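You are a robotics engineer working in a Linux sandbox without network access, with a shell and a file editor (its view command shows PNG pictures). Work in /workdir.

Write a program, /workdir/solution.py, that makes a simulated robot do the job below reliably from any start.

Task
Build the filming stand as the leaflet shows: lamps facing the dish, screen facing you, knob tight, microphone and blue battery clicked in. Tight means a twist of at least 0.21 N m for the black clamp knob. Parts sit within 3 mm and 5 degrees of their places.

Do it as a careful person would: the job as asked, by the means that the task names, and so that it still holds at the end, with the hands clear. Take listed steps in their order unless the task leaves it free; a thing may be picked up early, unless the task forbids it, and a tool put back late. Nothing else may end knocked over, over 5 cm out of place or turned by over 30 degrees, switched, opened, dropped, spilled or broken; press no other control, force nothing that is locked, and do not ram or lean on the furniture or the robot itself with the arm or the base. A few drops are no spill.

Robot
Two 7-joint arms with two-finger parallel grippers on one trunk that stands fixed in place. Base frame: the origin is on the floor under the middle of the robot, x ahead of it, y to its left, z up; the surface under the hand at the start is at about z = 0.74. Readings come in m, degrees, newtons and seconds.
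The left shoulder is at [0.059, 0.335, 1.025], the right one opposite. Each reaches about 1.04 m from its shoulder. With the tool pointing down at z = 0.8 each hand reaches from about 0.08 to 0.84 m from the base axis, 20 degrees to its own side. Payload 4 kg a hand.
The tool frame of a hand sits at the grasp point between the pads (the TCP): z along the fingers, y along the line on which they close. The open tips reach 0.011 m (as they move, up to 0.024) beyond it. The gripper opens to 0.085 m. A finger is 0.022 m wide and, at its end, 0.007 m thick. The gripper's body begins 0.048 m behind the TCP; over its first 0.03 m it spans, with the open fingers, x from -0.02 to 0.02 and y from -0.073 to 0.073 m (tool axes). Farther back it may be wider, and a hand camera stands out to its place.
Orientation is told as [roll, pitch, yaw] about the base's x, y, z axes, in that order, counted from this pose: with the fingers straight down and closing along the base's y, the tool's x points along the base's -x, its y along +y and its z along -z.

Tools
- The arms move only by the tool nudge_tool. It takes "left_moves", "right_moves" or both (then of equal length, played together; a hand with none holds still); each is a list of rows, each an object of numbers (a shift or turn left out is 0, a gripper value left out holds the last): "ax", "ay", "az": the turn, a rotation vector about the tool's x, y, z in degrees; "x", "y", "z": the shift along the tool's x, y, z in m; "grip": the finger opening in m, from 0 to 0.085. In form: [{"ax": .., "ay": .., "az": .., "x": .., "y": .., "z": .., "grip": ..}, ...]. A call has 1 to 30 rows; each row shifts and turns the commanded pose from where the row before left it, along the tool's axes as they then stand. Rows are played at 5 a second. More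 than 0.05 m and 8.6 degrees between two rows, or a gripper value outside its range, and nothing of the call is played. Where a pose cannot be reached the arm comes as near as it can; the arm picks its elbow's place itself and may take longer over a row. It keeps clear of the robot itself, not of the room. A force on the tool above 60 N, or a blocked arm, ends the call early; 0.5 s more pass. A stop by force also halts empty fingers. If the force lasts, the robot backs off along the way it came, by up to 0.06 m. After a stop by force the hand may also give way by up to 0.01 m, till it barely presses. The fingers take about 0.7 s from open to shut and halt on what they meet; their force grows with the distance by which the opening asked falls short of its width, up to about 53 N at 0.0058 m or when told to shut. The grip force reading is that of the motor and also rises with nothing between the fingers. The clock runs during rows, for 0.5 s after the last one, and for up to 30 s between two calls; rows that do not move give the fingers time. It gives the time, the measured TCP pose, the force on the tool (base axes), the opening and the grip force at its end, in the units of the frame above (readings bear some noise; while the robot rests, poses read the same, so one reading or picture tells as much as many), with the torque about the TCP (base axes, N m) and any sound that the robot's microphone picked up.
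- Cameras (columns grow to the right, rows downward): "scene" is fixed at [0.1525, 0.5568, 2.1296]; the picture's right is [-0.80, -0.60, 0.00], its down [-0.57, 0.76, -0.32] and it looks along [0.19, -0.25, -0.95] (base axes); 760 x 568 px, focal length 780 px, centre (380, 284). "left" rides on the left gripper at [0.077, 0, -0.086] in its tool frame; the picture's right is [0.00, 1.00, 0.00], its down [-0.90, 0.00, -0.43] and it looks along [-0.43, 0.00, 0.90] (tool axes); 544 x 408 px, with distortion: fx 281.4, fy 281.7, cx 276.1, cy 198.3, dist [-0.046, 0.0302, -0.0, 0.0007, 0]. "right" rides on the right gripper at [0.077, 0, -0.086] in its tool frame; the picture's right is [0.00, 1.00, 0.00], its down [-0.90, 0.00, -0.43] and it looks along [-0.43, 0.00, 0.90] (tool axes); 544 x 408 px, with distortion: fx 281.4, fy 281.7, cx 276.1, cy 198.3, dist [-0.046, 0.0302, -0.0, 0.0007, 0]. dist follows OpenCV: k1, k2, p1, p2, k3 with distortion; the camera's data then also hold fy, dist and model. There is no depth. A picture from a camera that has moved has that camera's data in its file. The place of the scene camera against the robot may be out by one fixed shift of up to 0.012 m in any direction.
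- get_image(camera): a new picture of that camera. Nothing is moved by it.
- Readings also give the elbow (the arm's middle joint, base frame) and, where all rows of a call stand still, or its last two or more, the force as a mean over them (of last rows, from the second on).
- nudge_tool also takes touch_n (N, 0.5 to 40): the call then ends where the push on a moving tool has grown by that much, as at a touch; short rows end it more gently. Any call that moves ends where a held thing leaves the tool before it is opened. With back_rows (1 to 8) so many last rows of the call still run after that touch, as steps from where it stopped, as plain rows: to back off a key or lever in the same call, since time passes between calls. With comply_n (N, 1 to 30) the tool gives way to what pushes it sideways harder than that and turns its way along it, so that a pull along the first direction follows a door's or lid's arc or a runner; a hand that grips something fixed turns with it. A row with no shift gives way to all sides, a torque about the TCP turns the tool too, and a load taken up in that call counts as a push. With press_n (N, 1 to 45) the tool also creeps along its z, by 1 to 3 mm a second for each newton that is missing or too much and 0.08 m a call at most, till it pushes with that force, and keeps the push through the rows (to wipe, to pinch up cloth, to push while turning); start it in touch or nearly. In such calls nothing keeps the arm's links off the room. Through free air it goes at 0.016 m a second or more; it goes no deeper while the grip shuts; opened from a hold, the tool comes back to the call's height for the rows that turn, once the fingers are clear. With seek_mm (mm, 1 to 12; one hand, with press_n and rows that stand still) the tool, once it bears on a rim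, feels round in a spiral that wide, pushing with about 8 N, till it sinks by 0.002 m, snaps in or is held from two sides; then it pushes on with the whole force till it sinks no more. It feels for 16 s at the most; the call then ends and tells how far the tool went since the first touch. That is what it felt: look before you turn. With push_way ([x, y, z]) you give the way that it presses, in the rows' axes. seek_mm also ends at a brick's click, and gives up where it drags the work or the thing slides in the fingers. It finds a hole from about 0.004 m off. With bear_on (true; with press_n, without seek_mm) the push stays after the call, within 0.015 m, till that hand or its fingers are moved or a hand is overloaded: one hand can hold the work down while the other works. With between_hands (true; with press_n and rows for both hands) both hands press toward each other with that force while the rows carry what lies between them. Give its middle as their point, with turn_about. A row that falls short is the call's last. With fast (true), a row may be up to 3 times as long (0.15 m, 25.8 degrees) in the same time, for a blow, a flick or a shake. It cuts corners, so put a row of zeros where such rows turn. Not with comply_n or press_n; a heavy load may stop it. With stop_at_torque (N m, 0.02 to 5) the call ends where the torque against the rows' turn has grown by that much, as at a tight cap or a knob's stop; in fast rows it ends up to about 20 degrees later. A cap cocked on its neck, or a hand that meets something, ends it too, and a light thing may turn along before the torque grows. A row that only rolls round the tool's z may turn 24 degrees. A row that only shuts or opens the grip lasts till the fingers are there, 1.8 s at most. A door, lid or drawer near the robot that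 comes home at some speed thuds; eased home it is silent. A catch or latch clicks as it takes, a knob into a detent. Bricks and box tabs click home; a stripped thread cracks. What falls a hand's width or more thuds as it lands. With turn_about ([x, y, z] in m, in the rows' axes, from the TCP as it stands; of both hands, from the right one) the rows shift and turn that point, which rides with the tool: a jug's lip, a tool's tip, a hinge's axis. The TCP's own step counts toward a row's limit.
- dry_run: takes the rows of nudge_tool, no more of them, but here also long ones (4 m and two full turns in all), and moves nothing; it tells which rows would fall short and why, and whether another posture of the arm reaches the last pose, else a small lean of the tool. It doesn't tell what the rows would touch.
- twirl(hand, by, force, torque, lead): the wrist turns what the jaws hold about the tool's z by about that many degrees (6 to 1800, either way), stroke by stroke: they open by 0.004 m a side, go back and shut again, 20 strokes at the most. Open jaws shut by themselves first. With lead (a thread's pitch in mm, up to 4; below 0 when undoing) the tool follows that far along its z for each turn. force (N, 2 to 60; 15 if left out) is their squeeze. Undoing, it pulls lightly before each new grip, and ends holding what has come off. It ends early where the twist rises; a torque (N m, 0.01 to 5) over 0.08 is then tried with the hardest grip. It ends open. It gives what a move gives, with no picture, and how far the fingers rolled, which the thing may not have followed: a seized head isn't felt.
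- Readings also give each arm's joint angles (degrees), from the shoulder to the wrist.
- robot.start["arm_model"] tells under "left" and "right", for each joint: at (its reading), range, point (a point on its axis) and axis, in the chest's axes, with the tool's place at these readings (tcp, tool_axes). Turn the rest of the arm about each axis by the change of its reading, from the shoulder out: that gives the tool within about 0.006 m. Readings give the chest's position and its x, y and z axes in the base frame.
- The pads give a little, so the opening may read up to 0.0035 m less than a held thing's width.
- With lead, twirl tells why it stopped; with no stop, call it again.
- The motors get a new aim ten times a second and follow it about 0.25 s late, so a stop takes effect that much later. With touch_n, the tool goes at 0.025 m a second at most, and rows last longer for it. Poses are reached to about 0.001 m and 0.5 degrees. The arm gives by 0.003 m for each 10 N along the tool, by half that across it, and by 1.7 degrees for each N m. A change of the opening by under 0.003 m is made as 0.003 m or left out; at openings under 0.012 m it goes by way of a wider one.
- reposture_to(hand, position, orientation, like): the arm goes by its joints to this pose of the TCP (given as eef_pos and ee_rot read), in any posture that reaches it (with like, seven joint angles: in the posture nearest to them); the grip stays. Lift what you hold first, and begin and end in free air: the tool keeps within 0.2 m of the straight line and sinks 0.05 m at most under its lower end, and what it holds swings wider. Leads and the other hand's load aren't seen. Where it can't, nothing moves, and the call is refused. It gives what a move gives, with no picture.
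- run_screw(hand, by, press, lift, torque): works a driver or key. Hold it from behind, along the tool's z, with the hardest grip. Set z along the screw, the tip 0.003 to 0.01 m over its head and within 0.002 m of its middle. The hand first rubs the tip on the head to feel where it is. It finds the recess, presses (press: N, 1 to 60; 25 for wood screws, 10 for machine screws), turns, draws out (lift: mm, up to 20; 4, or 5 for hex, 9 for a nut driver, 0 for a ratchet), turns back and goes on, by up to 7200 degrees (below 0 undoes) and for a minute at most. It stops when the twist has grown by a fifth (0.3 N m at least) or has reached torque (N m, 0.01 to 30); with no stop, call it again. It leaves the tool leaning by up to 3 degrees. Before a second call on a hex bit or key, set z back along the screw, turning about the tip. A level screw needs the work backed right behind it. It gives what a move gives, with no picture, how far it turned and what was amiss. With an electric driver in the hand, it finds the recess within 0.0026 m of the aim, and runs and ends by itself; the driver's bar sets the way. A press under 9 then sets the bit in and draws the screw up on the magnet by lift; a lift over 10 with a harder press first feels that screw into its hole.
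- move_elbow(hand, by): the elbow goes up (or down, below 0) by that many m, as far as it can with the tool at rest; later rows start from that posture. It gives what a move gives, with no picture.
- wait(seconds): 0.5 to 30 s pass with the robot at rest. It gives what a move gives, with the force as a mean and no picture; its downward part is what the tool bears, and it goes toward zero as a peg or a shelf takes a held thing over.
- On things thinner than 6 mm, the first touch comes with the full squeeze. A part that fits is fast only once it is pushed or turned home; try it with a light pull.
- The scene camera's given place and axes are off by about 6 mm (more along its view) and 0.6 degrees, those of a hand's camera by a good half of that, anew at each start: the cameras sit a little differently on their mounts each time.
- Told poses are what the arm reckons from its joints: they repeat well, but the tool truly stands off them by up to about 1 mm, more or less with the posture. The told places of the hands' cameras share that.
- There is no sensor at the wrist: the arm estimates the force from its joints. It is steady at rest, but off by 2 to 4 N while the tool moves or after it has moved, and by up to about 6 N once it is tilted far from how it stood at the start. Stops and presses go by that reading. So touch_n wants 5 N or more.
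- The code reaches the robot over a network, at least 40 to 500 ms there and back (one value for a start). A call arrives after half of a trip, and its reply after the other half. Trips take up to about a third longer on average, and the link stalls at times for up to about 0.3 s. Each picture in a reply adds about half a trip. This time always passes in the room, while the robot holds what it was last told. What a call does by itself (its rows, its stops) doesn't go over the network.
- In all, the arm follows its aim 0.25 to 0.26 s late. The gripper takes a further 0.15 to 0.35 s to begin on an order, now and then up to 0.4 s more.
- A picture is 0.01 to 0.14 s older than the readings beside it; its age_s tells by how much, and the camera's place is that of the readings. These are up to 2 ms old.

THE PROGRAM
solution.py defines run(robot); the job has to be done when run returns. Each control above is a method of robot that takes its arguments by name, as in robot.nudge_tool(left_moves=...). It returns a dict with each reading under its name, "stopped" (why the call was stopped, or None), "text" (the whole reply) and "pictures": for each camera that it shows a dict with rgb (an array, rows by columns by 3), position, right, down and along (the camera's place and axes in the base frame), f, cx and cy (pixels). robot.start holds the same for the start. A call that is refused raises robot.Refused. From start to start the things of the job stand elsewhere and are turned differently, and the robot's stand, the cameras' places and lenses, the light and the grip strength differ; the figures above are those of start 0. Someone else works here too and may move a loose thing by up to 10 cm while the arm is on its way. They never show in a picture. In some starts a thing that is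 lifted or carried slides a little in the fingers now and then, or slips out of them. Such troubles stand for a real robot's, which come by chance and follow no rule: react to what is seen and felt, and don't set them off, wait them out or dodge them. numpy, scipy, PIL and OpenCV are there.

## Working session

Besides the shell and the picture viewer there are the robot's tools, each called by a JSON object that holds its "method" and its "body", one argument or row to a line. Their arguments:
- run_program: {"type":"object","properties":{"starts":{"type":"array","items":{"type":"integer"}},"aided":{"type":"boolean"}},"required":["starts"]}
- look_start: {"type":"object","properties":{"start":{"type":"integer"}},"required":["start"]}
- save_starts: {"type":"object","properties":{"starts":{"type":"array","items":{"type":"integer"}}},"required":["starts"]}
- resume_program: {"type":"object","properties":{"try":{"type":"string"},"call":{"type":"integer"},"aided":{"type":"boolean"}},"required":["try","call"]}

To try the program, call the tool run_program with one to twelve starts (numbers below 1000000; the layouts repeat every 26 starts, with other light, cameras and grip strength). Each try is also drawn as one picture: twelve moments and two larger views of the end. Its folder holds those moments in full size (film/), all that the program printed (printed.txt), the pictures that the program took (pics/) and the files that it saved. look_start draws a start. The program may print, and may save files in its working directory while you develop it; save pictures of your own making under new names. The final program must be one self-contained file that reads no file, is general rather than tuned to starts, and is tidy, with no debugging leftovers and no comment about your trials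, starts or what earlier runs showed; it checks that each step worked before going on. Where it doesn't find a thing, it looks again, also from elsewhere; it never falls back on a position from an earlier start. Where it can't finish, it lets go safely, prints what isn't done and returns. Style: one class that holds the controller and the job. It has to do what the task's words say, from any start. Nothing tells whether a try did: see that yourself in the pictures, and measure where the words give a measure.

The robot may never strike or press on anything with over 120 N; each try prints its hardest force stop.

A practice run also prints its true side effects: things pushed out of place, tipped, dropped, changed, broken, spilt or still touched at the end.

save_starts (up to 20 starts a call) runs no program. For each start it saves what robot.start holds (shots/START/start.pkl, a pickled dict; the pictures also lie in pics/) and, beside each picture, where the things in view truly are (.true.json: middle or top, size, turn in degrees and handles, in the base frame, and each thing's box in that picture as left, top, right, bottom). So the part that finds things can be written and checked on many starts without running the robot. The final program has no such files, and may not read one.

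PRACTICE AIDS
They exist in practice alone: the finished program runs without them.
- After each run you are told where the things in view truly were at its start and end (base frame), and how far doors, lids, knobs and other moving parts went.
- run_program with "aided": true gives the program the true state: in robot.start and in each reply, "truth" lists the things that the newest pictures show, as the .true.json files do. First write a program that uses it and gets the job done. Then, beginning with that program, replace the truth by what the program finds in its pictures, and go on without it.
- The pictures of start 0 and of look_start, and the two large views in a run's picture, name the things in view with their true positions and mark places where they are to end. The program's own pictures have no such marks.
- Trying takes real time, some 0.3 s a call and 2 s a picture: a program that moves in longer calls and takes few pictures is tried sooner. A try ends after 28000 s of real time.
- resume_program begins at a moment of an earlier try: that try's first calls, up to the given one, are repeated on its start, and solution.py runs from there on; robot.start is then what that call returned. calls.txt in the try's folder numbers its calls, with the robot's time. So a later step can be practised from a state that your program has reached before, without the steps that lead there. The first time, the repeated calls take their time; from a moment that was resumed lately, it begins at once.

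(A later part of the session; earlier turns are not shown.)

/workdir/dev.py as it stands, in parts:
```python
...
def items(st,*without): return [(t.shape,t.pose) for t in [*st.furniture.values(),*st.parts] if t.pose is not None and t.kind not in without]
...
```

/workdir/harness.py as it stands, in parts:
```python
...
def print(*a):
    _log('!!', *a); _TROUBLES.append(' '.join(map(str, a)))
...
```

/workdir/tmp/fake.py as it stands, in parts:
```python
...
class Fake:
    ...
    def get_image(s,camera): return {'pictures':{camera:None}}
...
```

```bash
cd /workdir && cat harness.py; sed -n 430,516p solution.py
```

```text
# ===== development harness (never part of the final file) =====
import os, pickle, time, traceback, io, json, warnings
warnings.filterwarnings('ignore')
np.set_printoptions(precision=2, suppress=True, linewidth=200)
_LOG = open('log.txt', 'w', buffering=1); _DEPTH = [0]; _B = [None]; _T0 = time.time(); _print = print; _TROUBLES = []
os.makedirs('ov', exist_ok=True)
def _log(*a): _print(' ' * _DEPTH[0] + ' '.join(str(x) for x in a), file=_LOG)
def print(*a):
    _log('!!', *a); _TROUBLES.append(' '.join(map(str, a)))
def _show(t): return 'None' if t is None else f"{np.round(t[:3,3]*1000,1)}{np.round(Rotation.from_matrix(t[:3,:3]).as_euler('xyz',degrees=True),1)}"
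def _diff(a, b):
    d = inverse(a) @ b; return f"{np.round(d[:3,3]*1000,1)}{np.round(np.degrees(rotation_vector(d[:3,:3])),1)}"
def _kind(shape): return next((k for k, v in SHAPES.items() if v is shape), '?')
class _Pickler(pickle.Pickler):
    def persistent_id(self, o): return _kind(o) if isinstance(o, Record) and hasattr(o, 'skin_paints') else None
class _Unpickler(pickle.Unpickler):
    def persistent_load(self, k): return SHAPES[k]
class _Logged:
    def __init__(s, robot, n): s.r, s.start, s.Refused, s.n, s.truth, s.clock = robot, robot.start, robot.Refused, n, None, 0
    def __getattr__(s, name):
        def call(**k):
            s.n += 1
            try: R = getattr(s.r, name)(**k)
            except s.r.Refused as e:
                _log(f'#{s.n} {name} REFUSED', e); raise
            if name == 'get_image':
                s.truth = R.get('truth'); return R
            h = k.get('hand') or ('left' if 'left_moves' in k else 'right'); rows = k.get(h + '_moves', [])
            opts = {a: (np.round(b, 2).tolist() if isinstance(b, list) else b) for a, b in k.items() if not a.endswith('_moves') and a != 'hand' and b is not False}
            extra = '|'.join(l for l in R['text'].split('\n') if not l.startswith(('left_', 'right_', 'chest', 'clock', 'stopped', 'stops so', 'left joints', 'right joints')))
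            s.clock = R['clock']
            _log(f"#{s.n} t={R['clock']:.0f} {name[:5]} {h[0]} n={len(rows)} {opts or ''} p={np.round(np.array(R[h+'_eef_pos'])*1000,1)} r={np.round(R[h+'_ee_rot'])} F={np.array(R[h+'_wrist_force'])} w={R[h+'_width']*1000:.1f} g={R[h+'_grasp_force']:.0f} q={np.round(R[h+'_joint angles']).astype(int)}",
                 ('STOP ' + R['stopped'][:150]) if R['stopped'] else '', extra[:200])
            return R
        return call
def _brief(x):
    if isinstance(x, Record):
        if hasattr(x, 'name'): return x.name
        if hasattr(x, 'kind'): return x.kind + '@' + _show(x.pose)
        if hasattr(x, 'second'): return f'plan(cost={x.cost:.1f} {x.hand} {_brief(x.grasp)} second={_brief(x.second)})'
        if hasattr(x, 'shut') and x.pose.ndim == 2: return f'grasp({_show(x.pose)} w={x.width*1000:.0f} c={x.cost:.1f})'
        if hasattr(x, 'evidence'): return f"found({_show(x.pose)} due={x.due:.0f} e={x.edges:.2f} c={x.colours:.2f} lead={getattr(x,'lead',9):.2f})"
        return '.'
    if isinstance(x, np.ndarray): return _show(x) if x.shape == (4, 4) else str(x.round(3)) if x.size < 8 else f'[{len(x)}]'
    if isinstance(x, (list, tuple)): return '(' + ' '.join(map(_brief, x)) + ')' if len(x) < 4 else f'[{len(x)}]'
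    return f'{x:.4f}' if isinstance(x, float) else str(x)[:30]
def _traced(name):
    f = getattr(StandBuilder, name)
    def g(self, *a, **k):
        _log(f'> {name}', *map(_brief, a)); _DEPTH[0] += 1; t = time.process_time()
        try: out = f(self, *a, **k)
        finally: _DEPTH[0] -= 1
        if out is not None or time.process_time() - t > 3: _log(f'< {name} cpu={time.process_time()-t:.1f}', _brief(out))
        return out
    setattr(StandBuilder, name, g)
for _n in ('find_everything find_furniture find_parts find_in look_closer find_again find_base_again plan_transfer plan_passing reach_round carry_base look_across find_placed check_stand pass_over put_down set_aside '
           'free_hand place_base plan_base insert line_up press_in tighten push_home see_seated unwind inspect').split():
    if hasattr(StandBuilder, _n): _traced(_n)
def _tile(view, shape, t, others, size=300):
    px = project(view, apply(t, shape.corners))[0].clip(0, view.size); c = (px.min(0) + px.max(0)) / 2
    r = min(max((px.max(0) - px.min(0)).max() / 2 * 1.3, 40), 272); z = size / (2 * r); off = c - r
    img = cv2.warpAffine(view.image, np.array([[z, 0, (-off[0] + 0.5) * z - 0.5], [0, z, (-off[1] + 0.5) * z - 0.5]]), (size, size), flags=cv2.INTER_CUBIC).clip(0, 255).astype(np.uint8)
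    idx, w = visible_edges(view, shape, t, others); P = apply(t, shape.points[idx]); T = shape.tangents[idx] @ t[:3, :3].T * shape.lengths[idx][:, None] * 0.2
    for p, q in zip(*[(project(view, P + s * T)[0] - off + 0.5) * z - 0.5 for s in (-1, 1)]): cv2.line(img, tuple((p * 16).astype(int)), tuple((q * 16).astype(int)), (0, 255, 0), 1, cv2.LINE_AA, 4)
    return np.ascontiguousarray(img[::-1, ::-1])
_COUNT = [0]
def _note(tag, shape, t0, found, views, known, **more):
    _COUNT[0] += 1; n = _B[0].robot.n; name = f'ov/{n:04d}_{_COUNT[0]:03d}_{tag}_{_kind(shape).replace(" ","")}'
    _log(f'~ {name[3:]} d={_diff(t0, found.pose)} due={found.due:.0f} e={found.edges:.2f} c={found.colours:.2f}')
    img = np.hstack([_tile(v, shape, found.pose, known) for v in views[:3]]); cv2.putText(img, name[3:], (2, 12), 0, 0.42, (255, 255, 0)); cv2.imwrite(name + '.jpg', img[..., ::-1], [1, 92])
    with open(name + '.pkl', 'wb') as f: _Pickler(f).dump(dict(shape=shape, t=t0, pose=found.pose, views=[v.call for v in views], known=known, **more))
_refitted = refitted
def refitted(shape, t, views, known, *a, **k):
    found = _refitted(shape, t, views, known, *a, **k)
    import sys; _note(sys._getframe(1 + (sys._getframe(1).f_code.co_name == 'see_built')).f_code.co_name, shape, t, found, views, known, args=a, kw=k); return found
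_seated_fit = StandBuilder.seated_fit
def _seated_fit2(self, part, step, views):
    found = _seated_fit(self, part, step, views)
    if views: _note('seated', part.shape, self.seat_of(step), found, views, self.known(part))
    return found
StandBuilder.seated_fit = _seated_fit2
_view_of = StandBuilder.view_of
def _view_of2(self, hand, picture):
    v = _view_of(self, hand, picture); v.call = f'{self.robot.n:04d}_{hand}'
    with open(f'ov/v{v.call}.pkl', 'wb') as f: pickle.dump(dict(picture=picture, hand=hand, tool=v.tool, blinds=v.blinds, correction=self.corrections[hand], truth=self.robot.truth), f)
    return v
StandBuilder.view_of = _view_of2
_persist = StandBuilder.persist
def _persist2(self, name, *a, **k):
    if name == 'base' and _RESUME and 'ck_base' not in _RESUME: return True
    state = {k: v for k, v in vars(self).items() if k != 'robot'}; state['readings'] = {k: v for k, v in self.readings.items() if k != 'pictures'}
    with open(f'ck_{name.replace(" ", "_")}.pkl', 'wb') as f: _Pickler(f).dump((self.robot.n, state))
    _log(f'===== {name} after call {self.robot.n} t={self.robot.clock:.0f} real={time.time()-_T0:.0f}')
    if name == _STOP: raise KeyboardInterrupt
    out = _persist(self, name, *a, **k)
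    return out
StandBuilder.persist = _persist2
def run(robot):
    logged = _Logged(robot, 0)
    if _RESUME: logged.start = pickle.load(open('/workdir/shots/0/start.pkl', 'rb'))
    b = _B[0] = StandBuilder(logged)
    if _RESUME:
        b.robot.n, state = _Unpickler(open(_RESUME, 'rb')).load(); vars(b).update(state); StandBuilder.find_everything = lambda self: None
        fresh = vars(b.add_part('card', None)); b.parts.pop()
        for p in b.parts: vars(p).update({k: v for k, v in fresh.items() if not hasattr(p, k)})
    try: b.run()
    except KeyboardInterrupt: pass
    except Exception: _log(traceback.format_exc()); _TROUBLES.append(traceback.format_exc()[-600:])
    with open('ck_end.pkl', 'wb') as f: _Pickler(f).dump((b.robot.n, {k: v for k, v in vars(b).items() if k not in ('robot', 'readings')}))
    _print('\n'.join(t[:600 if 'Traceback' in t or 'File' in t else 110] for t in _TROUBLES[:5] + _TROUBLES[5:][-2:]))
    _print(f'troubles={len(_TROUBLES)} calls={b.robot.n} t={b.robot.clock:.0f} real={time.time()-_T0:.0f} cpu={time.process_time():.0f}')
    return gaps


# ---------------------------------------------------------------------------------------------
# The kit.  Each shape stands on its origin as it does in the finished stand, its front toward -y.
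# ---------------------------------------------------------------------------------------------

def board(paint, width, depth, top, sockets, lathes=()):
    """A plate with sockets given as (x, y, inner width, inner depth, wall, height)."""
    walls = [block(w + 2 * wall, d + 2 * wall, top, height, x, y) for x, y, w, d, wall, height in sockets]
    holes = [block(w, d, top, height + 1, x, y) for x, y, w, d, _, height in sockets]
    return make_shape(paint, [block(width, depth, 0, top)] + walls, holes, lathes, step=4, floor=top)


def brick(paint, width, depth, height):
    return make_shape(paint, [block(width, depth, 0, height)], step=2 if height < 50 else 3,
                      folds=4 if width == depth else 2, reversible=True)


def easel(width, height):
    """A printed sheet of any colours, with the room that its stand takes up behind it."""
    shape = make_shape('white', [block(width, 4, 0, height)], step=5)
    shape.tones = np.ones_like(shape.tones)
    shape.solids = shape.hull = box_set([as_box(block(width + 4, 100, -2, height, 0, 47.9))])
    return shape


ROUND = 24  # so many folds stand for a round shape
SHAPES = {
    'base': board('slate', 244, 200, 13.8, [
        (0, 70, 20.5, 20.5, 4.85, 65), (0, 26, 111.2, 5, 3.8, 29), (-78, 72, 61.2, 9.9, 3.8, 35),
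        (78, 72, 57.1, 20.9, 3.8, 35), (-100, -30, 15, 15, 4.75, 40), (100, -30, 15, 15, 4.75, 40)],
        [lathe([(26, 15), (26, 19), (22.45, 19), (22.45, 15)], y=-30)]),
    'grey tray': board('grey', 317.7, 317.7, 10, [
        (-105, 115, 22, 22, 4.8, 35), (-20, 115, 16.2, 16.2, 4.8, 30), (40, 115, 16.2, 16.2, 4.8, 30),
        (115, 115, 58, 22.2, 4.8, 22), (-75, 35, 112, 6, 4.8, 21), (80, 35, 62.2, 11.4, 4.8, 25)]),
    'beige tray': board('beige', 317.7, 317.7, 10, [
        (-100, 110, 50, 6, 4.8, 25), (-10, 110, 50, 6, 4.8, 25), (90, 110, 8, 8, 4.8, 25), (-100, 30, 32, 14, 4.8, 20),
        (-10, 30, 32, 14, 4.8, 20), (90, 30, 26, 12, 4.8, 20), (90, -40, 27, 27, 4.8, 20)]),
    'leaflet': easel(421, 297),
    'card': brick('white', 110, 4, 80),
    'dish': make_shape('green', step=3, folds=ROUND, lathes=[lathe(
        [(0, 0), (21, 0), (28, 5), (31, 12), (33, 26), (30, 26), (28, 13), (20, 5), (0, 4)],
        cores=[(22, 0, 5), (30, 5, 12), (33, 12, 26)])]),
    'monitor': make_shape('navy', [block(60, 9, 0, 115)], step=3, patches=[
        patch((0, -4.5, 68.6), (18, 0, 0), (0, 0, 18), 'lime', True),
        patch((0, -4.5, 20), (5.3, 0, 0), (0, 0, 5.3), 'red', True)]),
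    'power bank': brick('white', 56, 20, 85),
    'stalk': brick('steel', 14, 14, 90),
    'head': make_shape(
        'graphite', [block(56, 36, 0, 50)], step=2,
        pockets=[block(49.1, 5.1, 4.5, 51, 0, -12.65), block(41, 8, 7, 51, 0, -15), block(31.1, 13, 28, 51, 0, 5),
                 block(15, 15, -1, 20, 0, 3)],
        patches=[patch((0, -10.1, 28), (22, 0, 0), (0, 0, 20), 'cream')]),
    'diffuser': brick('white', 48, 4, 62),
    'yellow battery': brick('yellow', 30, 12, 40),
    'column': make_shape('steel', [block(20, 20, 0, 170)], step=3, folds=4, lathes=[lathe(
        [(4, 170), (4, 186), (0, 186)], cores=[(4, 170, 186)])]),
    'boom': make_shape(
        'red', [block(34, 77, 0, 32, 0, 54.5), block(21.7, 58.7, 16.5, 31.3, 0, -13.35),
                block(66, 49.6, 0, 31, 0, -67.5)],
        pockets=[block(57.7, 41.8, 16, 33, 0, -67.5), block(29.4, 29.4, -1, 33, 0, -67.5),
                 block(9.8, 9.8, -1, 33, 0, 32.5), block(20.6, 20.6, -1, 24, 0, 32.5),
                 block(6.9, 6.9, 16, 33, 0, 80.3)]),
    'knob': make_shape('charcoal', step=2, folds=ROUND, lathes=[lathe(
        [(0, 0), (9, 0), (9, 6), (15.3, 6), (15.3, 20), (4.25, 20), (4.25, 17)], cores=[(9, 0, 6), (15.3, 6, 20)])]),
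    'microphone': make_shape('black', step=2, folds=ROUND, lathes=[lathe(
        [(0, 0), (1.8, 0), (3, 2.8), (3, 14), (8.9, 14), (8.9, 40), (9, 56), (6.9, 59), (0, 60)],
        ['steel'] * 3 + ['black'] * 2 + ['steel'] * 3, cores=[(3, 0, 14), (9, 14, 59)])]),
    'camera': make_shape(
        'black', [block(56, 40, 12, 47)], step=2, folds=2, pockets=[block(24.8, 11, 28, 48)],
        lathes=[lathe([(0, 0), (12, 0), (12, 12)], cores=[(12, 0, 12)])],
        patches=[patch((s * 20, s * 12, 47.3), (3.4, 0, 0), (0, 3.4, 0), 'red', True) for s in (-1, 1)]),
    'windshield': make_shape('orange', step=2, folds=ROUND, lathes=[lathe(
        [(9.5, 12), (9.5, 0), (16, 0), (16, 24.5), (15, 28.6), (12.2, 32.3), (8, 35), (3.3, 36.3), (0, 36.5)],
        cores=[(16, 0, 26), (12.5, 26, 32), (7, 32, 35.5)])]),
    'blue battery': brick('blue', 24, 10, 34),
}
SHAPES['base'].handles = some(SHAPES['base'].handles, [1, 5, 6])  # it is moved by its square sockets


# ---------------------------------------------------------------------------------------------
# Pictures, and fitting the models to their edges.
# ---------------------------------------------------------------------------------------------

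CELL = 4
FINGER_TINT = np.array([1.04, 1, 0.95])
```

```bash
cd /workdir && cat > tmp/probe.py <<'E'
def run(robot):
    s = robot.start
    print({k: v for k, v in s.items() if k.startswith('left_') or k in ('stopped', 'clock', 'heard')})
    robot.get_image(camera='left')
    robot.get_image(camera='scene')
E
cp tmp/probe.py solution.py
```

```text
(no output)
```

{"method": "resume_program", "body": {
  "try": "052_start220",
  "call": 354,
  "aided": true
}}

```text
start 220: the program ran to its end; ended at 656 s after 2 calls; force stops 0; side effects: fr column is still touched; picture: runs/053_start220/film.png
truly, at the start (base frame, m): camera stand base middle [0.55, 0.031, 0.772], turned -88.0 degrees; small tasting dish middle [0.373, 0.168, 0.759], turned 24.0 degrees; white reflector card middle [0.568, 0.415, 0.79], turned -90.0 degrees; blue monitor middle [0.568, 0.26, 0.807], turned -90.0 degrees; white power bank middle [0.473, 0.221, 0.792], turned 86.0 degrees; square column middle [0.648, 0.445, 0.843], turned -90.0 degrees; red boom middle [0.492, 0.359, 0.766], turned -7.0 degrees; small black camera middle [0.492, -0.284, 0.773], turned 124.0 degrees; orange windshield middle [0.575, -0.482, 0.756], turned 16.0 degrees; lamp stalk middle [0.648, 0.36, 0.795], turned -90.0 degrees; grey lamp head middle [0.725, -0.389, 0.758], turned -74.0 degrees; yellow lamp battery middle [0.588, -0.2, 0.77], turned 104.0 degrees; lamp diffuser middle [0.643, -0.18, 0.781], turned -90.0 degrees; lamp stalk middle [0.648, 0.3, 0.795], turned -90.0 degrees; grey lamp head middle [0.355, -0.099, 0.765], turned -116.0 degrees; yellow lamp battery middle [0.397, -0.227, 0.77], turned -38.0 degrees
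truly, at the end (base frame, m): camera stand base middle [0.55, 0.031, 0.772], turned -88.0 degrees; small tasting dish middle [0.52, 0.031, 0.768], turned -45.0 degrees; white reflector card middle [0.576, 0.033, 0.795], turned -88.0 degrees; blue monitor middle [0.619, 0.112, 0.812], turned -88.0 degrees; white power bank middle [0.625, -0.044, 0.797], turned 92.0 degrees; square column middle [0.648, 0.445, 0.843], turned -86.0 degrees; red boom middle [0.492, 0.359, 0.766], turned -7.0 degrees; small black camera middle [0.492, -0.284, 0.773], turned 124.0 degrees; orange windshield middle [0.575, -0.482, 0.756], turned 16.0 degrees; grey lamp head middle [0.524, -0.067, 0.85], turned -178.0 degrees; yellow lamp battery middle [0.517, 0.132, 0.873], turned -177.0 degrees; lamp diffuser middle [0.524, -0.055, 0.86], turned -178.0 degrees; grey lamp head middle [0.517, 0.127, 0.85], turned 3.0 degrees; yellow lamp battery middle [0.524, -0.072, 0.873], turned -178.0 degrees; lamp diffuser middle [0.517, 0.114, 0.86], turned -177.0 degrees; black clamp knob middle [0.378, 0.35, 0.76], turned 43.0 degrees
{'stopped': 'stopped in row 4 (left hand): the held thing left the tool; the commanded pose is now the measured one', 'clock': 654.9, 'left_eef_pos': [0.647, 0.4444, 0.9532], 'left_ee_rot': [0.1, 0.0, 90.7], 'left_wrist_force': [-1.0, -0.5, -0.4], 'left_wrist_torque': [0.05, 0.01, 0.09], 'left_width': 0.0076, 'left_grasp_force': 42.2, 'left_joint angles': [0.4, 44.9, 26.1, 59.0, -18.4, 79.8, 111.4], 'left_elbow': [0.359, 0.334, 1.3211]}
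```

{"method": "resume_program", "body": {
  "try": "052_start220",
  "call": 356,
  "aided": true
}}

```text
start 220: the program ran to its end; ended at 662 s after 2 calls; force stops 0; side effects: fr column is still touched; fr column does not stay where it was left; picture: runs/054_start220/film.png
truly, at the start (base frame, m): camera stand base middle [0.55, 0.031, 0.772], turned -88.0 degrees; small tasting dish middle [0.373, 0.168, 0.759], turned 24.0 degrees; white reflector card middle [0.568, 0.415, 0.79], turned -90.0 degrees; blue monitor middle [0.568, 0.26, 0.807], turned -90.0 degrees; white power bank middle [0.473, 0.221, 0.792], turned 86.0 degrees; square column middle [0.648, 0.445, 0.843], turned -90.0 degrees; red boom middle [0.492, 0.359, 0.766], turned -7.0 degrees; small black camera middle [0.492, -0.284, 0.773], turned 124.0 degrees; orange windshield middle [0.575, -0.482, 0.756], turned 16.0 degrees; lamp stalk middle [0.648, 0.36, 0.795], turned -90.0 degrees; grey lamp head middle [0.725, -0.389, 0.758], turned -74.0 degrees; yellow lamp battery middle [0.588, -0.2, 0.77], turned 104.0 degrees; lamp diffuser middle [0.643, -0.18, 0.781], turned -90.0 degrees; lamp stalk middle [0.648, 0.3, 0.795], turned -90.0 degrees; grey lamp head middle [0.355, -0.099, 0.765], turned -116.0 degrees; yellow lamp battery middle [0.397, -0.227, 0.77], turned -38.0 degrees
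truly, at the end (base frame, m): camera stand base middle [0.545, 0.014, 0.772], turned -82.0 degrees; small tasting dish middle [0.515, 0.011, 0.768], turned -39.0 degrees; white reflector card middle [0.571, 0.018, 0.795], turned -82.0 degrees; blue monitor middle [0.605, 0.102, 0.813], turned -82.0 degrees; white power bank middle [0.627, -0.053, 0.797], turned 98.0 degrees; square column middle [0.546, 0.385, 0.875], turned -82.0 degrees; red boom middle [0.411, 0.297, 0.78], turned 1.0 degrees; small black camera middle [0.492, -0.285, 0.773], turned 124.0 degrees; orange windshield middle [0.575, -0.482, 0.756], turned 16.0 degrees; grey lamp head middle [0.529, -0.086, 0.85], turned -172.0 degrees; yellow lamp battery middle [0.501, 0.111, 0.873], turned -171.0 degrees; lamp diffuser middle [0.527, -0.074, 0.86], turned -172.0 degrees; grey lamp head middle [0.502, 0.106, 0.85], turned 9.0 degrees; yellow lamp battery middle [0.53, -0.092, 0.873], turned -172.0 degrees; lamp diffuser middle [0.504, 0.093, 0.86], turned -171.0 degrees; black clamp knob middle [0.3, 0.272, 0.773], turned 51.0 degrees
{'stopped': None, 'clock': 661.5, 'left_eef_pos': [0.5369, 0.3574, 0.9818], 'left_ee_rot': [1.6, 1.9, -88.2], 'left_wrist_force': [6.4, 23.4, 10.9], 'left_mean force': [6.47, 23.41, 10.92], 'left_wrist_torque': [0.74, -0.52, -0.13], 'left_width': 0.0076, 'left_grasp_force': 43.0, 'left_joint angles': [39.7, 40.5, 75.1, 88.4, -38.7, 79.2, -54.1], 'left_elbow': [0.28, 0.1601, 1.341]}
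```

```bash
cd /workdir && cp tmp/solution_final_052.py solution.py && grep -l "has turned" runs/*/log.txt runs/*/printed.txt 2>/dev/null; echo; grep -h -B3 -A6 "has turned" runs/*/log.txt | cut -c1-250 | head -120; echo; grep -c "left the tool" runs/*/log.txt | grep -v ":0"
```

```text
runs/047_start27/log.txt
runs/048_start70/log.txt
runs/047_start27/printed.txt
runs/048_start70/printed.txt
runs/052_start220/printed.txt

#337 t=689 nudge l n=2  p=[ 331.  -159.2  789.3] r=[ 0.  0. 85.] F=[-0.2 -0.5  2.7] w=55.9 g=43 q=[ 47  52 -25  80  25  53  16]  
#338 t=690 nudge l n=4  p=[ 331.1 -159.7  796.9] r=[ 0.  0. 85.] F=[ 0.5 -0.4 -1.6] w=55.9 g=43 q=[ 47  52 -26  80  25  54  16]  
#339 t=692 nudge l n=3  p=[ 330.5 -159.6  821.3] r=[-0.  0. 85.] F=[-0.8  0.9  3.7] w=45.9 g=2 q=[ 47  49 -26  79  24  56  17]  
!! left lamp: the head has turned in the left hand
> free_hand right
> free_hand left
 #340 t=693 nudge l n=2  p=[ 330.8 -159.3  827.9] r=[ 0.  0. 85.] F=[-0.4 -0.4 -1.4] w=35.1 g=1 q=[ 47  49 -27  79  23  57  17] STOP stopped in row 2 (left hand): the held thing left the tool; the commanded pose is now the measured one 
!! the head slipped out of the left hand
> find_again head@[ 329.9 -169.8  788.6][-0.4  0.  -5. ]
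 #341 t=697 nudge l n=16 {'fast': True} p=[ 410.2  614.8 1070.5] r=[ 0. -0. 90.] F=[ 0.4  0.7 -1.8] w=0.0 g=36 q=[-44  20  -7  78   2  82 127]  
--
#132 t=266 nudge l n=4  p=[438.8 188.5 785.7] r=[ 0.  0. 92.] F=[ 0.  -0.4 -1.7] w=64.4 g=48 q=[ 25  36   7 114  -8  31  75]  
#133 t=268 nudge l n=3  p=[438.6 188.1 807.6] r=[ 0.  0. 92.] F=[-0.3 -0.4 -0.7] w=64.4 g=48 q=[ 26  33   7 113  -7  34  74]  
#134 t=269 nudge l n=4  p=[504.8 188.6 807.6] r=[ 0.  0. 92.] F=[ 0.  -0.2 -0.3] w=36.0 g=2 q=[ 23  38   8 101  -8  42  78] STOP stopped in row 4 (left hand): the held thing left the tool; the commanded pose is now the measured one 
!! dish: the dish has turned in the left hand
> free_hand right
> free_hand left
 #135 t=270 nudge l n=2  p=[504.4 188.5 817.7] r=[ 0.  0. 92.] F=[ 0.1 -0.6 -1.1] w=0.0 g=39 q=[ 23  37   8 100  -8  43  77]  
!! the dish slipped out of the left hand
> find_again dish@[504.2 187.5 789.7][ 0.4  0.1 92.2]
 #136 t=272 nudge l n=2  p=[504.5 188.5 817.7] r=[ 0.  0. 92.] F=[ 0.4 -0.6 -1. ] w=85.3 g=0 q=[ 23  37   8 100  -8  43  77]  

runs/016_start56/log.txt:1
runs/016_start73/log.txt:2
runs/017_start80/log.txt:1
runs/017_start90/log.txt:1
runs/020_start82/log.txt:3
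runs/023_start109/log.txt:3
runs/023_start111/log.txt:1
runs/023_start126/log.txt:7
runs/039_start159/log.txt:1
runs/039_start163/log.txt:1
runs/044_start156/log.txt:1
runs/044_start162/log.txt:1
runs/044_start178/log.txt:2
runs/045_start187/log.txt:1
runs/045_start196/log.txt:4
runs/047_start27/log.txt:2
runs/047_start33/log.txt:1
runs/048_start167/log.txt:1
runs/048_start70/log.txt:5
runs/049_start197/log.txt:5
runs/049_start202/log.txt:1
runs/049_start33/log.txt:1
```

```bash
cd /workdir && cat > tmp/overlay.py <<'E'
import sys,glob,cv2,numpy as np
def overlay(d):
    fs=sorted(glob.glob(d+'/film/*.png'))
    a=cv2.imread(fs[0],0);b=cv2.imread(fs[-1],0)
    im=np.dstack([b,b,a]); im=cv2.resize(im,(535,400))
    cv2.putText(im,d.split('/')[-1],(4,14),0,0.5,(0,255,255),1)
    return im
ds=sorted(sum((glob.glob('runs/'+p+'*') for p in sys.argv[2:]),[]))
ims=[overlay(d) for d in ds]
while len(ims)%3: ims.append(ims[0]*0)
cv2.imwrite(sys.argv[1],np.vstack([np.hstack(ims[i:i+3]) for i in range(0,len(ims),3)]))
E
python tmp/overlay.py tmp/ov_052.png 052_; python -c "
import cv2;print(cv2.imread('/workdir/runs/052_start220/film/00_0s.png').shape)"; cat runs/052_start220/pics/000_scene.json; sed -n 1243,1290p solution.py; sed -n 1413,1448p solution.py; sed -n 1598,1664p solution.py
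```

```text
(400, 640, 3)
{"position": [0.2256, 0.2953, 2.1518], "right": [-0.7057, -0.7085, 0.0], "down": [-0.6771, 0.6744, -0.2946], "along": [0.2087, -0.2079, -0.9556], "f": 780.3, "cx": 380.0, "cy": 284.0, "age_s": 0.108}# ---------------------------------------------------------------------------------------------

OPEN = 0.085
DOWN = np.diag([-1.0, 1.0, -1.0])
MOUNT = pose(np.stack([EY, turn(EY, -25.5) @ -EX, turn(EY, -25.5) @ EZ], 1), (0.077, 0, -0.086))


def tip_reach(opening):
    """How far the fingertips stand beyond the TCP at an opening."""
    return 0.011 - 0.044 + np.sqrt(0.0575 ** 2 - (np.asarray(opening) / 2 - 0.0055) ** 2)


def bar(start, end, width, thickness):
    """A box between two points of the tool's y-z plane (millimetres)."""
    start, end = np.array([0, *start]) * MM, np.array([0, *end]) * MM
    sizes = np.array([width * MM, thickness * MM, np.linalg.norm(end - start)])
    return pose(swing(EZ, unit(end - start)), (start + end) / 2), sizes / 2


def finger_boxes(opening):
    """The two finger ends in the tool frame."""
    gap, tip = opening / MM / 2, tip_reach(opening) / MM
    pads = [block(22, 7, tip - 37.5, tip, 0, side * (gap + 3.5)) for side in (-1, 1)]
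    backs = [block(17, 7, tip - 40, tip - 6, 0, side * (gap + 10)) for side in (-1, 1)]
    return box_set([as_box(b) for b in pads + backs])


def link_boxes(opening):
    """The fingers' links and the palm in the tool frame."""
    gap, tip = opening / MM / 2, tip_reach(opening) / MM
    crank = [np.interp(gap, (0, 20, 42.5), values) for values in ((58, 64, 66), (-66, -80, -96))]
    boxes = [as_box(block(38, 44, -70, -48)), as_box(block(38, 88, -100, -66))]
    for side in np.array([(-1, 1), (1, 1)]):
        boxes += [bar(side * (gap + 8, tip - 41), side * (13, -84), 38, 13),
                  bar(side * (gap + 6, tip - 42), side * (gap + 33, tip - 51), 28, 14),
                  bar(side * (gap + 28, tip - 48), side * crank, 22, 14)]
    return box_set(boxes)


WRIST = box_set([as_box(block(76, 76, -160, -97)), as_box(block(88, 88, -355, -160)),
                 as_box(block(22, 34, -124, -81, -44)), as_box(block(36, 96, -180, -143, 50)),
                 as_box(block(36, 10, -128, -102, 54)), (MOUNT @ at(z=-14), np.array([14, 14, 14]) * MM)])


def hand_boxes(opening):
    return joined([finger_boxes(opening), link_boxes(opening), WRIST])




def plan_route(arm, joints, start, goal, body, obstacles, margin=0.02):
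    """A way up, across and down for the hand's boxes: its corners and the joint angles at its end, or None."""
    def clear(poses, least):
        return box_gaps(body, poses, obstacles).min() >= least

    @functools.cache
    def corner(end, lift):
        foot = (start, goal)[end]
        inward = unit((arm.points[1] - foot[:3, 3]) * (1, 1, 0))
        shares, swings = np.transpose(SLANTS if lift else SLANTS[:1])
        tops = shifted(foot, lift * (EZ + shares[:, None] * (turn(EZ, swings) @ inward)))
        costs = (strain(arm, tops) if lift else 0) + 3 * shares + np.abs(swings) / 50
        costs[box_gaps(body, tops, obstacles) < margin] = np.inf
        least = min(box_gaps(body, foot, obstacles)[0] - 2 * MM, 6 * MM)
        return next((top for top in tops[cheapest(costs)] if clear(straight_way(foot, top, 0.02), least)), None)

    room = min(2 * margin - 0.03, limb_gap(arm, joints[None], obstacles) - 0.02 + margin)
    for long_way in (False, True):
        misses = 0
        for rise, fall in LIFTS:
            up, over = corner(0, rise), corner(1, fall)
            if up is None or over is None or not clear(straight_way(up, over, 0.025, 8, long_way), margin - 3 * MM):
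                continue
            legs = [(start, up, False), (up, over, long_way), (over, goal, False)]
            poses = np.concatenate([straight_way(a, b, 0.05, 15, far) for a, b, far in legs])
            track = followed(arm, joints, poses)
            if track is not None and limb_gap(arm, track, obstacles) > room:
                return Record(legs=legs, joints=track[-1])
            misses += 1
            if misses == 2:
                break
    return None


    return Record(tools=tools, costs=costs)


def best_opening(width, tool, ground, others):
    """The opening that leaves the fingers the most room: to the part, to its neighbours and to the plates' rims."""
    openings = np.clip(width + np.array([0.022, 0.016, 0.012, PLAY]), 0.014, OPEN)
    about = joined([others, placed(ground, at(z=-4))])
    room = [min(box_gaps(hand_boxes(opening), tool, about)[0] + MM, (opening - width) / 2) for opening in openings]
    return float(openings[np.argmax(room)])


def are_alike(tools, tool, degrees=10):
    """Whether tool poses are so near to one that they are not worth trying after it."""
    between = inverse(tool) @ tools
    return (angle_of(between) < degrees) & (np.linalg.norm(between[..., :3, 3], axis=-1) < 0.0012 * degrees)


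def opposed(first, second):
    """For two lists of tool poses, whether the hands come from different sides."""
    return first[:, :3, 2] @ second[:, :3, 2].T < 0.3


def apart(first, second):
    """For two lists of tool poses on the base, whether the hands have different sockets and lean apart."""
    between = first[:, None, :3, 3] - second[:, :3, 3]
    wrists = between - 0.25 * (first[:, None, :3, 2] - second[:, :3, 2])
    return (np.linalg.norm(between, axis=-1) > 0.1) & (np.linalg.norm(wrists, axis=-1) > 0.17)


def balanced(first, second):
    """The same, but only where the line between the hands passes near the base's middle, so that they can lift it."""
    a, b = first[:, None, :3, 3] * (1, 1, 0), second[:, :3, 3] * (1, 1, 0)
    return apart(first, second) & (np.linalg.norm(np.cross(a, unit(b - a)), axis=-1) < 0.04)


def grasp_pairs(grasps, first, second, suiting, room):
    """Pairs of grasps, from two lists of costs, that leave room between two hands on a part; cheapest first."""
    a, b = cheapest(first, 500), cheapest(second, 500)
    i, j = np.nonzero(suiting(grasps.pose[a], grasps.pose[b]))
    order = np.argsort(first[a[i]] + second[b[j]])[:40000]
    a, b = a[i[order]], b[j[order]]
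    between, gaps = inverse(grasps.pose[a]) @ grasps.pose[b], np.zeros(len(a))
    for widths in np.unique(np.c_[grasps.width[a], grasps.width[b]], axis=0):
        index = np.nonzero((grasps.width[a] == widths[0]) & (grasps.width[b] == widths[1]))[0]
        one, two = [joined([finger_boxes(width), finger_boxes(min(width + 0.014, OPEN))]) for width in widths]
        index = index[box_gaps(some(two, [0, 1, 4, 5]), between[index], some(one, [0, 1, 4, 5]), 0.005) > 0.004][:1500]
        one, two = [hand_boxes(min(width + 0.014, OPEN)) for width in widths]
        gaps[index] = box_gaps(two, between[index], one, room + 0.008)
    costs = np.where(gaps > room, first[a] + second[b] + ((room + 0.008 - gaps) / 0.006) ** 2, np.inf)
    while np.isfinite(costs).any():
        k = np.argmin(costs)
        yield costs[k], a[k], b[k]
        alike = [are_alike(grasps.pose[side], grasps.pose[side[k]]) for side in (a, b)]
        costs[alike[0] & alike[1]] = np.inf


def loaded_hand(shape, grasp):
    return joined([hand_boxes(grasp.width), placed(shape.hull, inverse(grasp.pose))])


def cleared(body, tool, obstacles, least=0.03):
    """The lowest pose straight above a tool pose at which the body is well clear of the obstacles."""
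    tools = shifted(tool, (least + np.arange(0, 0.2, 0.005))[:, None] * EZ)
    return tools[np.argmax(np.minimum(box_gaps(body, tools, obstacles), 0.0145))]


def meeting_poses(arms, grasps, shape, obstacles, edge):
```

View /workdir/tmp/ov_052.png

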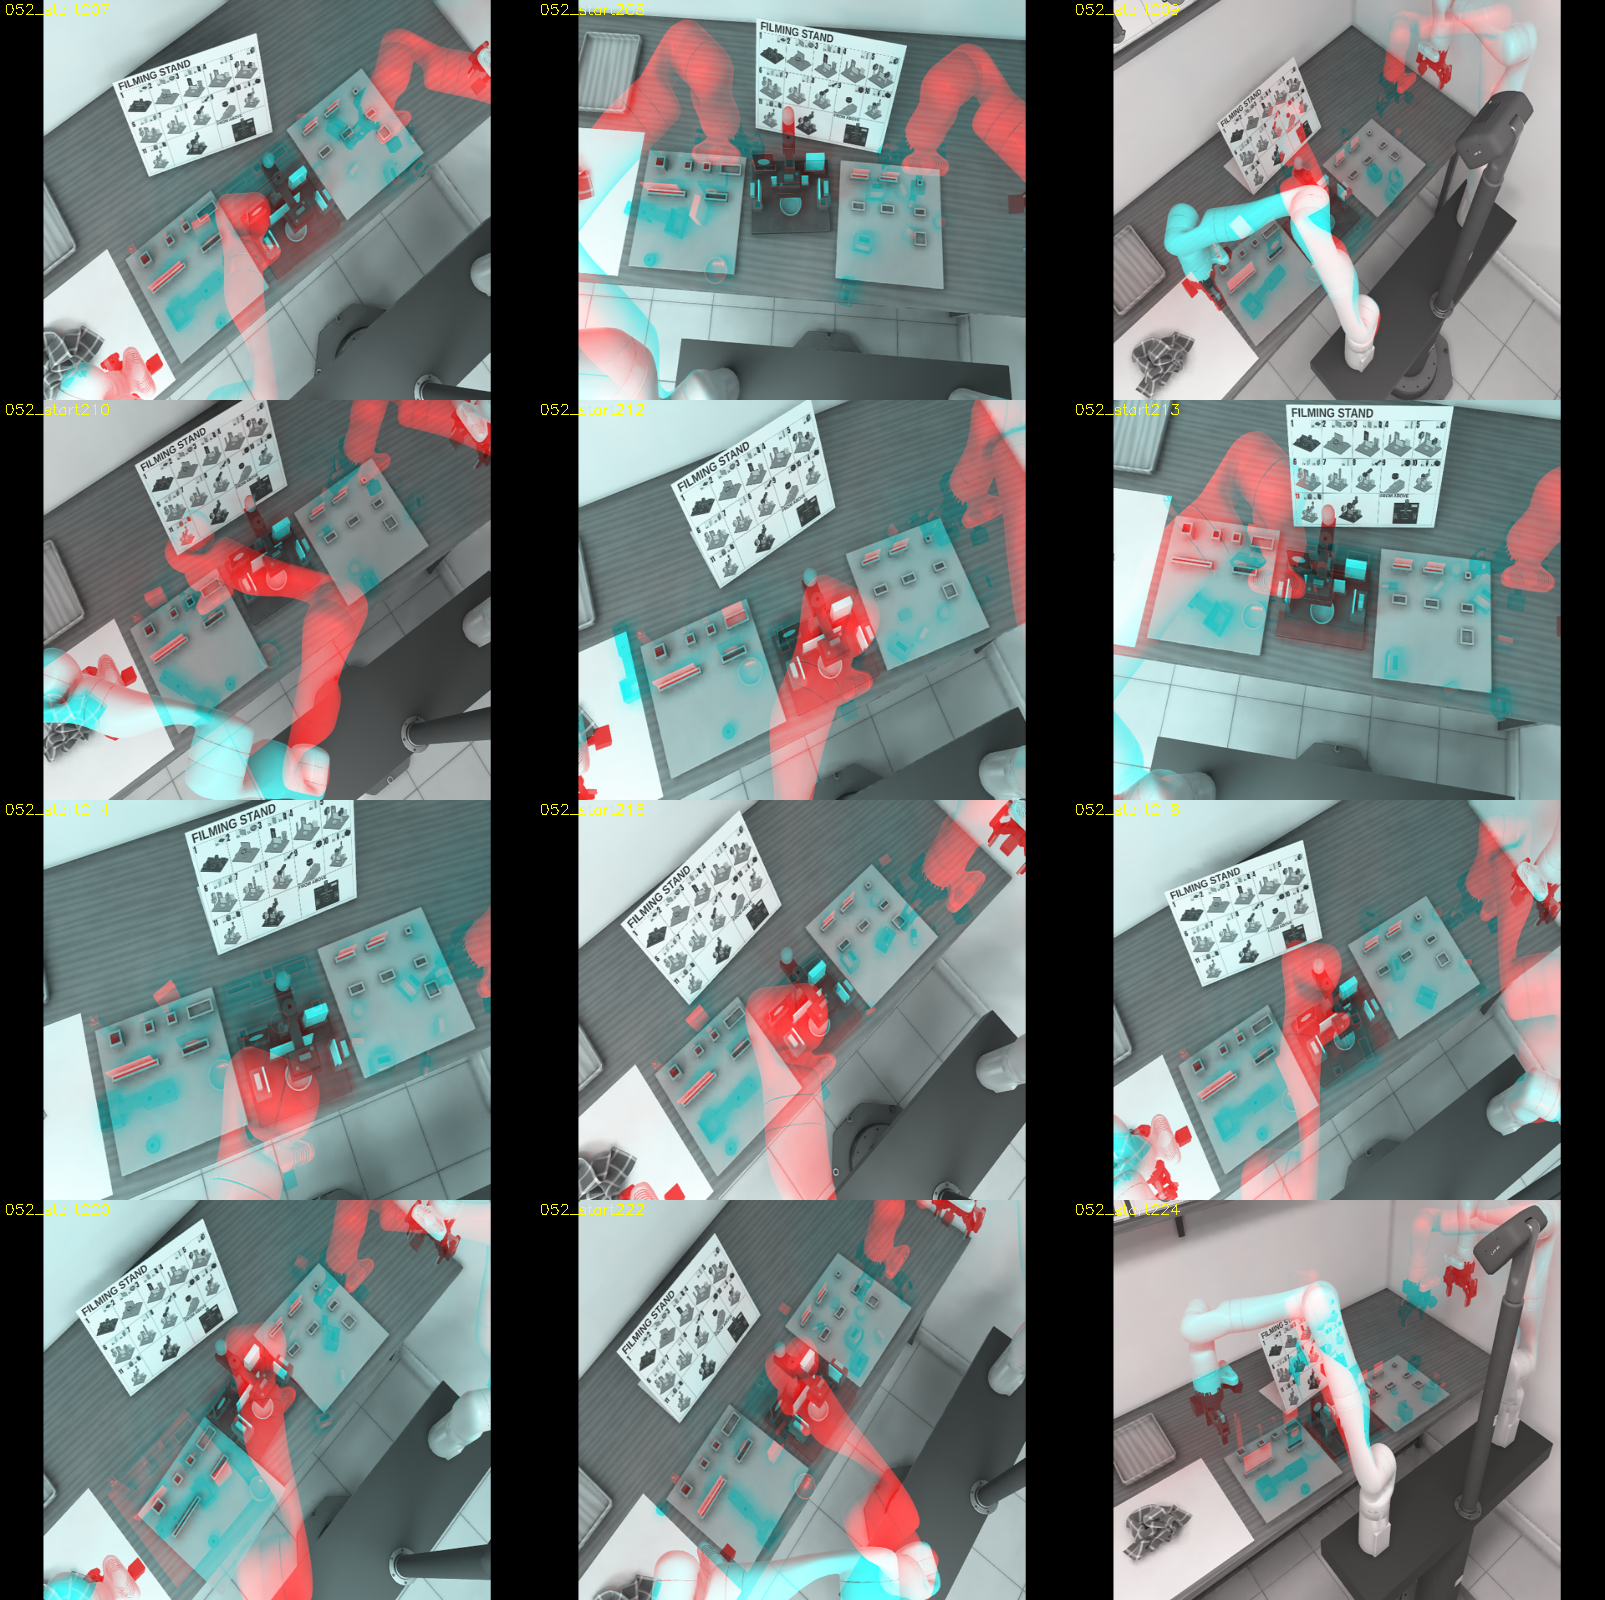

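```bash
cd /workdir && cmp solution.py tmp/solution_final_052.py && echo "solution is final 052"; diff -r src tmp/src_052 && echo "src unchanged"; cat stage.py | head -60; ls tmp | head -80
```

```text
solution is final 052
src unchanged


# ===== practice only: sets parts down at odd places and lets the search find them without being told where =====
_fit_part = StandBuilder.fit_part; _STAGED = set()
def _fit_part2(self, step):
    if step.name not in _STAGED:
        _STAGED.add(step.name); rng = np.random.default_rng(int(abs(self.corrections['left'][0, 3]) * 1e9) + len(_STAGED))
        if rng.random() < (0.8 if step.kind in ('stalk', 'column') else 0.3 if step.kind in DARK_KINDS else 0.08):
            part = self.parts_for(step)[0]; real = part.pose
            if rng.random() < 0.35 and step.kind != 'dish': part.pose = pose(turn(EX, 90) @ real[:3, :3], real[:3, 3])
            goals, costs = self.spare_places(part, 400); part.pose = real
            pick = rng.permutation(len(goals))[:12]; goals = goals[pick]
            flat = np.ptp(apply(goals[0], part.shape.corners)[:, 2]) < 10 * np.ptp(part.shape.corners, axis=0).min()
            plan = flat and self.plan_transfer(part, goals, np.zeros(len(goals)))
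            if plan:
                hand = self.fetch(part, plan); self.put_down(hand, plan.goal); there = part.pose; self.rest(hand)
                part.pose = shifted(pose(real[:3, :3], there[:3, 3]), [*rng.uniform(-0.07, 0.07, 2), 0.1])
                first = self.robot.n; t0 = time.process_time()
                with open(f'ov/stage_{step.name.replace(" ", "_")}.pkl', 'wb') as f: _Pickler(f).dump(dict(first=first, kind=part.kind, there=there, guess=part.pose, known=self.known(part), edge=self.edge, area=self.work_area()))
                try: self.find_again(part)
                finally:
                    off = None if part.pose is None else round(1000 * pose_distances(part.shape, part.pose[None], there)[0], 1)
                    _log('STAGED', step.name, _show(there), 'off', off, 'calls', first, self.robot.n, 'cpu', round(time.process_time() - t0))
                if step.kind == 'column':
                    first = self.robot.n; self.survey(25); _log('SURVEY', first, self.robot.n)
    return _fit_part(self, step)
StandBuilder.fit_part = _fit_part2
a.png
a1.py
a2.py
b.png
b139.py
back.py
bias.py
blue.py
body.txt
c_vision_old.py
cal.py
ck.py
crop.py
det.py
dl.py
dry_to.py
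e1.py
e10.py
e11.py
e12.py
e13.py
e2.py
e3.py
e4.py
e5.py
e6.py
e7.py
e8.py
e9.py
ed.py
equiv.py
fake.py
fb.py
fh.py
fh2.py
found.py
fp.py
ft.py
fu.py
fu2.py
fur.py
g1.py
held.pkl
held1.py
heldshow.py
heldstat.py
ik.py
lay.py
leaf.py
leaf0.png
leaf1.png
leaf2.png
ln.py
ln2.py
ln3.py
m.png
m0.png
m1.png
m2.png
mount.py
o1.txt
o2.txt
ortho.py
ov.py
ov_052.png
overlay.py
p1.py
p2.py
pair_220.png
pb.py
pb2.py
probe.py
r179.pkl
r179.py
r179b.py
r179c.py
r179d.py
rec.py
refind.py
s1.txt
```

```bash
cd /workdir && grep -h -B2 -A1 "slipped out" runs/04[4-9]*/log.txt runs/05*/log.txt | cut -c1-210 | head -150; grep -c "does not sit\|does not keep\|sits too badly" runs/04[4-9]*/log.txt | grep -v ":0"
```

```text
 > line_up right windshield [655.  189.9 953.5][ 0.6 -0.2 20.4]
  #516 t=1145 nudge r n=30  p=[ 516.5 -223.7  839.7] r=[-19. -17. 154.] F=[ 0.6 -2.2 -1.8] w=18.4 g=0 q=[ -2  40   1  96 -31  55  -6] STOP stopped in row 5 (right hand): the held thing left the tool; the comman
!! windshield: the windshield slipped out of the right hand
> free_hand left
--
 > put_down right [ 570.3 -268.3  754.9][90.   0.   7.5]
  #546 t=1261 nudge r n=12  p=[ 671.1 -350.3  836. ] r=[   0.    0. -137.] F=[1.1 0.4 1.5] w=0.0 g=36 q=[ 3 51 11 66 -9 63 51] STOP stopped in row 6 (right hand): the held thing left the tool; the commanded pos
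!! blue battery: the blue battery slipped out of the right hand
> free_hand left
--
#247 t=506 nudge l n=3  p=[ 353.2 -116.8  818.9] r=[ 0. -0. 43.] F=[ 1.1  0.9 -1.5] w=56.0 g=50 q=[ 47  45 -17  85  16  52  69]  
#248 t=508 nudge l n=4  p=[ 409.3 -117.8  823.9] r=[-0.  0. 43.] F=[0.6 1.4 2.4] w=0.0 g=16 q=[ 43  48 -16  77  14  56  75] STOP stopped in row 4 (left hand): the held thing left the tool; the commanded pose is
!! left lamp: the head slipped out of the left hand
> free_hand left
--
 > line_up left column [543.4  77.6 755. ][  0.    0.  -91.4]
  #404 t=816 nudge l n=19  p=[ 558.3  200.5 1058.5] r=[ 0.  0. 89.] F=[ 0.8  0.1 -0.8] w=0.0 g=41 q=[  4  30 -18  66   9  86  70] STOP stopped in row 12 (left hand): the held thing left the tool; the commanded 
!! column: the column slipped out of the left hand
> free_hand left
--
 > line_up left boom [560.1  77.4 901.1][ -0.1   0.1 -90.4]
  #409 t=792 nudge l n=18  p=[489.2 320.4 911.5] r=[ 0. -0. 48.] F=[ 2.   0.7 -1.2] w=0.0 g=36 q=[-29  32 -45 100  26  58 106] STOP stopped in row 6 (left hand): the held thing left the tool; the commanded pose
!! boom: the boom slipped out of the left hand
> free_hand left
--
#234 t=439 nudge l n=4  p=[ 519.7 -123.4  797.3] r=[  0.   0. 179.] F=[ 0.1  0.4 -1.2] w=56.0 g=43 q=[ 49  59  11  57 -10  65 -38]  
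#235 t=440 nudge l n=3  p=[ 519.3 -123.3  819.9] r=[  0.   0. 179.] F=[-0.3  1.1 -0.7] w=49.3 g=2 q=[ 49  58  11  56 -10  68 -38]  
!! left lamp: the head slipped out of the left hand
> free_hand left
--
#116 t=238 nudge l n=4  p=[517.9 456.5 830.8] r=[ 0. -0. 86.] F=[ 0.6  0.1 -1.1] w=4.1 g=39 q=[-18  37  -3  98   3  46 107]  
#117 t=240 nudge l n=3  p=[517.6 456.  853.4] r=[ 0. -0. 86.] F=[-0.5 -1.5  0.9] w=0.0 g=32 q=[-18  35  -3  97   3  49 107] STOP stopped in row 3 (left hand): the held thing left the tool; the commanded pose is
!! reflector card: the card slipped out of the left hand
> free_hand left
--
> free_hand left
 #340 t=693 nudge l n=2  p=[ 330.8 -159.3  827.9] r=[ 0.  0. 85.] F=[-0.4 -0.4 -1.4] w=35.1 g=1 q=[ 47  49 -27  79  23  57  17] STOP stopped in row 2 (left hand): the held thing left the tool; the commanded pos
!! the head slipped out of the left hand
> find_again head@[ 329.9 -169.8  788.6][-0.4  0.  -5. ]
--
> pass_over left plan(cost=4.9 left grasp([  0.    2.2 163.3][180. -15. -90.] w=20 c=0.2) second=grasp([ 18.2   0.  101.5][  0. -90.   0.] w=20 c=0.4))
 #480 t=840 nudge l n=28  p=[693.6 376.3 991.9] r=[  26.   -5. -126.] F=[ 0.3  0.3 -1.7] w=0.0 g=41 q=[ -3  38  23  70 -41  68 -22] STOP stopped in row 10 (left hand): the held thing left the tool; the commande
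!! column: the column slipped out of the left hand
> free_hand left
--
#302 t=667 nudge r n=4  p=[ 591.4 -387.9  796.5] r=[   0.    0. -144.] F=[ 0.3  0.9 -3.8] w=55.9 g=51 q=[ 11  48  30  87 -28  52  64]  
#303 t=669 nudge r n=4  p=[ 591.2 -387.6  824.5] r=[  -1.    0. -144.] F=[ 0.4 -0.7 -4.4] w=4.4 g=1 q=[ 12  46  32  86 -28  56  64] STOP stopped in row 4 (right hand): the held thing left the tool; the commande
!! right lamp: the head slipped out of the right hand
> free_hand left
--
> free_hand left
 #135 t=270 nudge l n=2  p=[504.4 188.5 817.7] r=[ 0.  0. 92.] F=[ 0.1 -0.6 -1.1] w=0.0 g=39 q=[ 23  37   8 100  -8  43  77]  
!! the dish slipped out of the left hand
> find_again dish@[504.2 187.5 789.7][ 0.4  0.1 92.2]
--
> pass_over right plan(cost=4.8 right grasp([ 0.   8.8 29.5][ 90. -90.   0.] w=56 c=0.2) second=grasp([-0.   0.  56.5][180.   0. 180.] w=40 c=0.5))
 #678 t=1521 nudge r n=29  p=[ 596.3 -341.3  875.1] r=[-23.  -1. 157.] F=[1.9 1.6 1.3] w=8.8 g=1 q=[-26  40 -20  90 -13  49  -3] STOP stopped in row 12 (right hand): the held thing left the tool; the commanded 
!! camera: the camera slipped out of the right hand
> free_hand left
--
#704 t=1571 nudge r n=4  p=[ 651.7 -297.3  787.3] r=[  -0.    0. -175.] F=[-0.3  3.  -0.6] w=56.0 g=49 q=[ 11  53  16  73 -16  56  13]  
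#705 t=1573 nudge r n=3  p=[ 652.5 -297.9  813.5] r=[   0.    0. -175.] F=[0.8 3.7 4. ] w=0.0 g=16 q=[ 11  51  17  72 -15  58  12] STOP stopped in row 3 (right hand): the held thing left the tool; the commanded
!! camera: the camera slipped out of the right hand
> free_hand left
--
  ~ 0103_011_see_held_card d=[ 0.5 -0.1 -0.1][-0.  -0.5  0. ] due=218 e=0.61 c=0.75
  #104 t=212 nudge l n=4  p=[523.4  66.7 858.8] r=[-0. -1. 90.] F=[ 0.9 -0.3  0.1] w=0.0 g=26 q=[26 41 -6 84  5 56 57]  
!! reflector card: the card slipped out of the left hand
> free_hand left
--
#139 t=271 nudge l n=4  p=[571.  300.5 865.4] r=[ 0.  0. 90.] F=[-0.9 -0.2 -2.7] w=9.1 g=40 q=[ 9 38  9 88 -7 55 93]  
#140 t=273 nudge l n=3  p=[570.9 300.7 888.6] r=[ 0.  0. 90.] F=[0.7 1.  2.5] w=0.0 g=33 q=[ 9 36 10 87 -6 58 92] STOP stopped in row 3 (left hand): the held thing left the tool; the commanded pose is now the m
!! monitor: the monitor slipped out of the left hand
> free_hand left
--
 > line_up left camera [490.  133.8 905.5][ 0.6 -0.1 89.7]
  #497 t=1031 nudge l n=16  p=[546.6 -65.9 928.9] r=[  0.   0. 167.] F=[ 0.7 -0.6 -1.5] w=0.0 g=20 q=[ 43  49   9  52  -7  79 -22] STOP stopped in row 5 (left hand): the held thing left the tool; the commanded 
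!! camera: the camera slipped out of the left hand
> free_hand left
```

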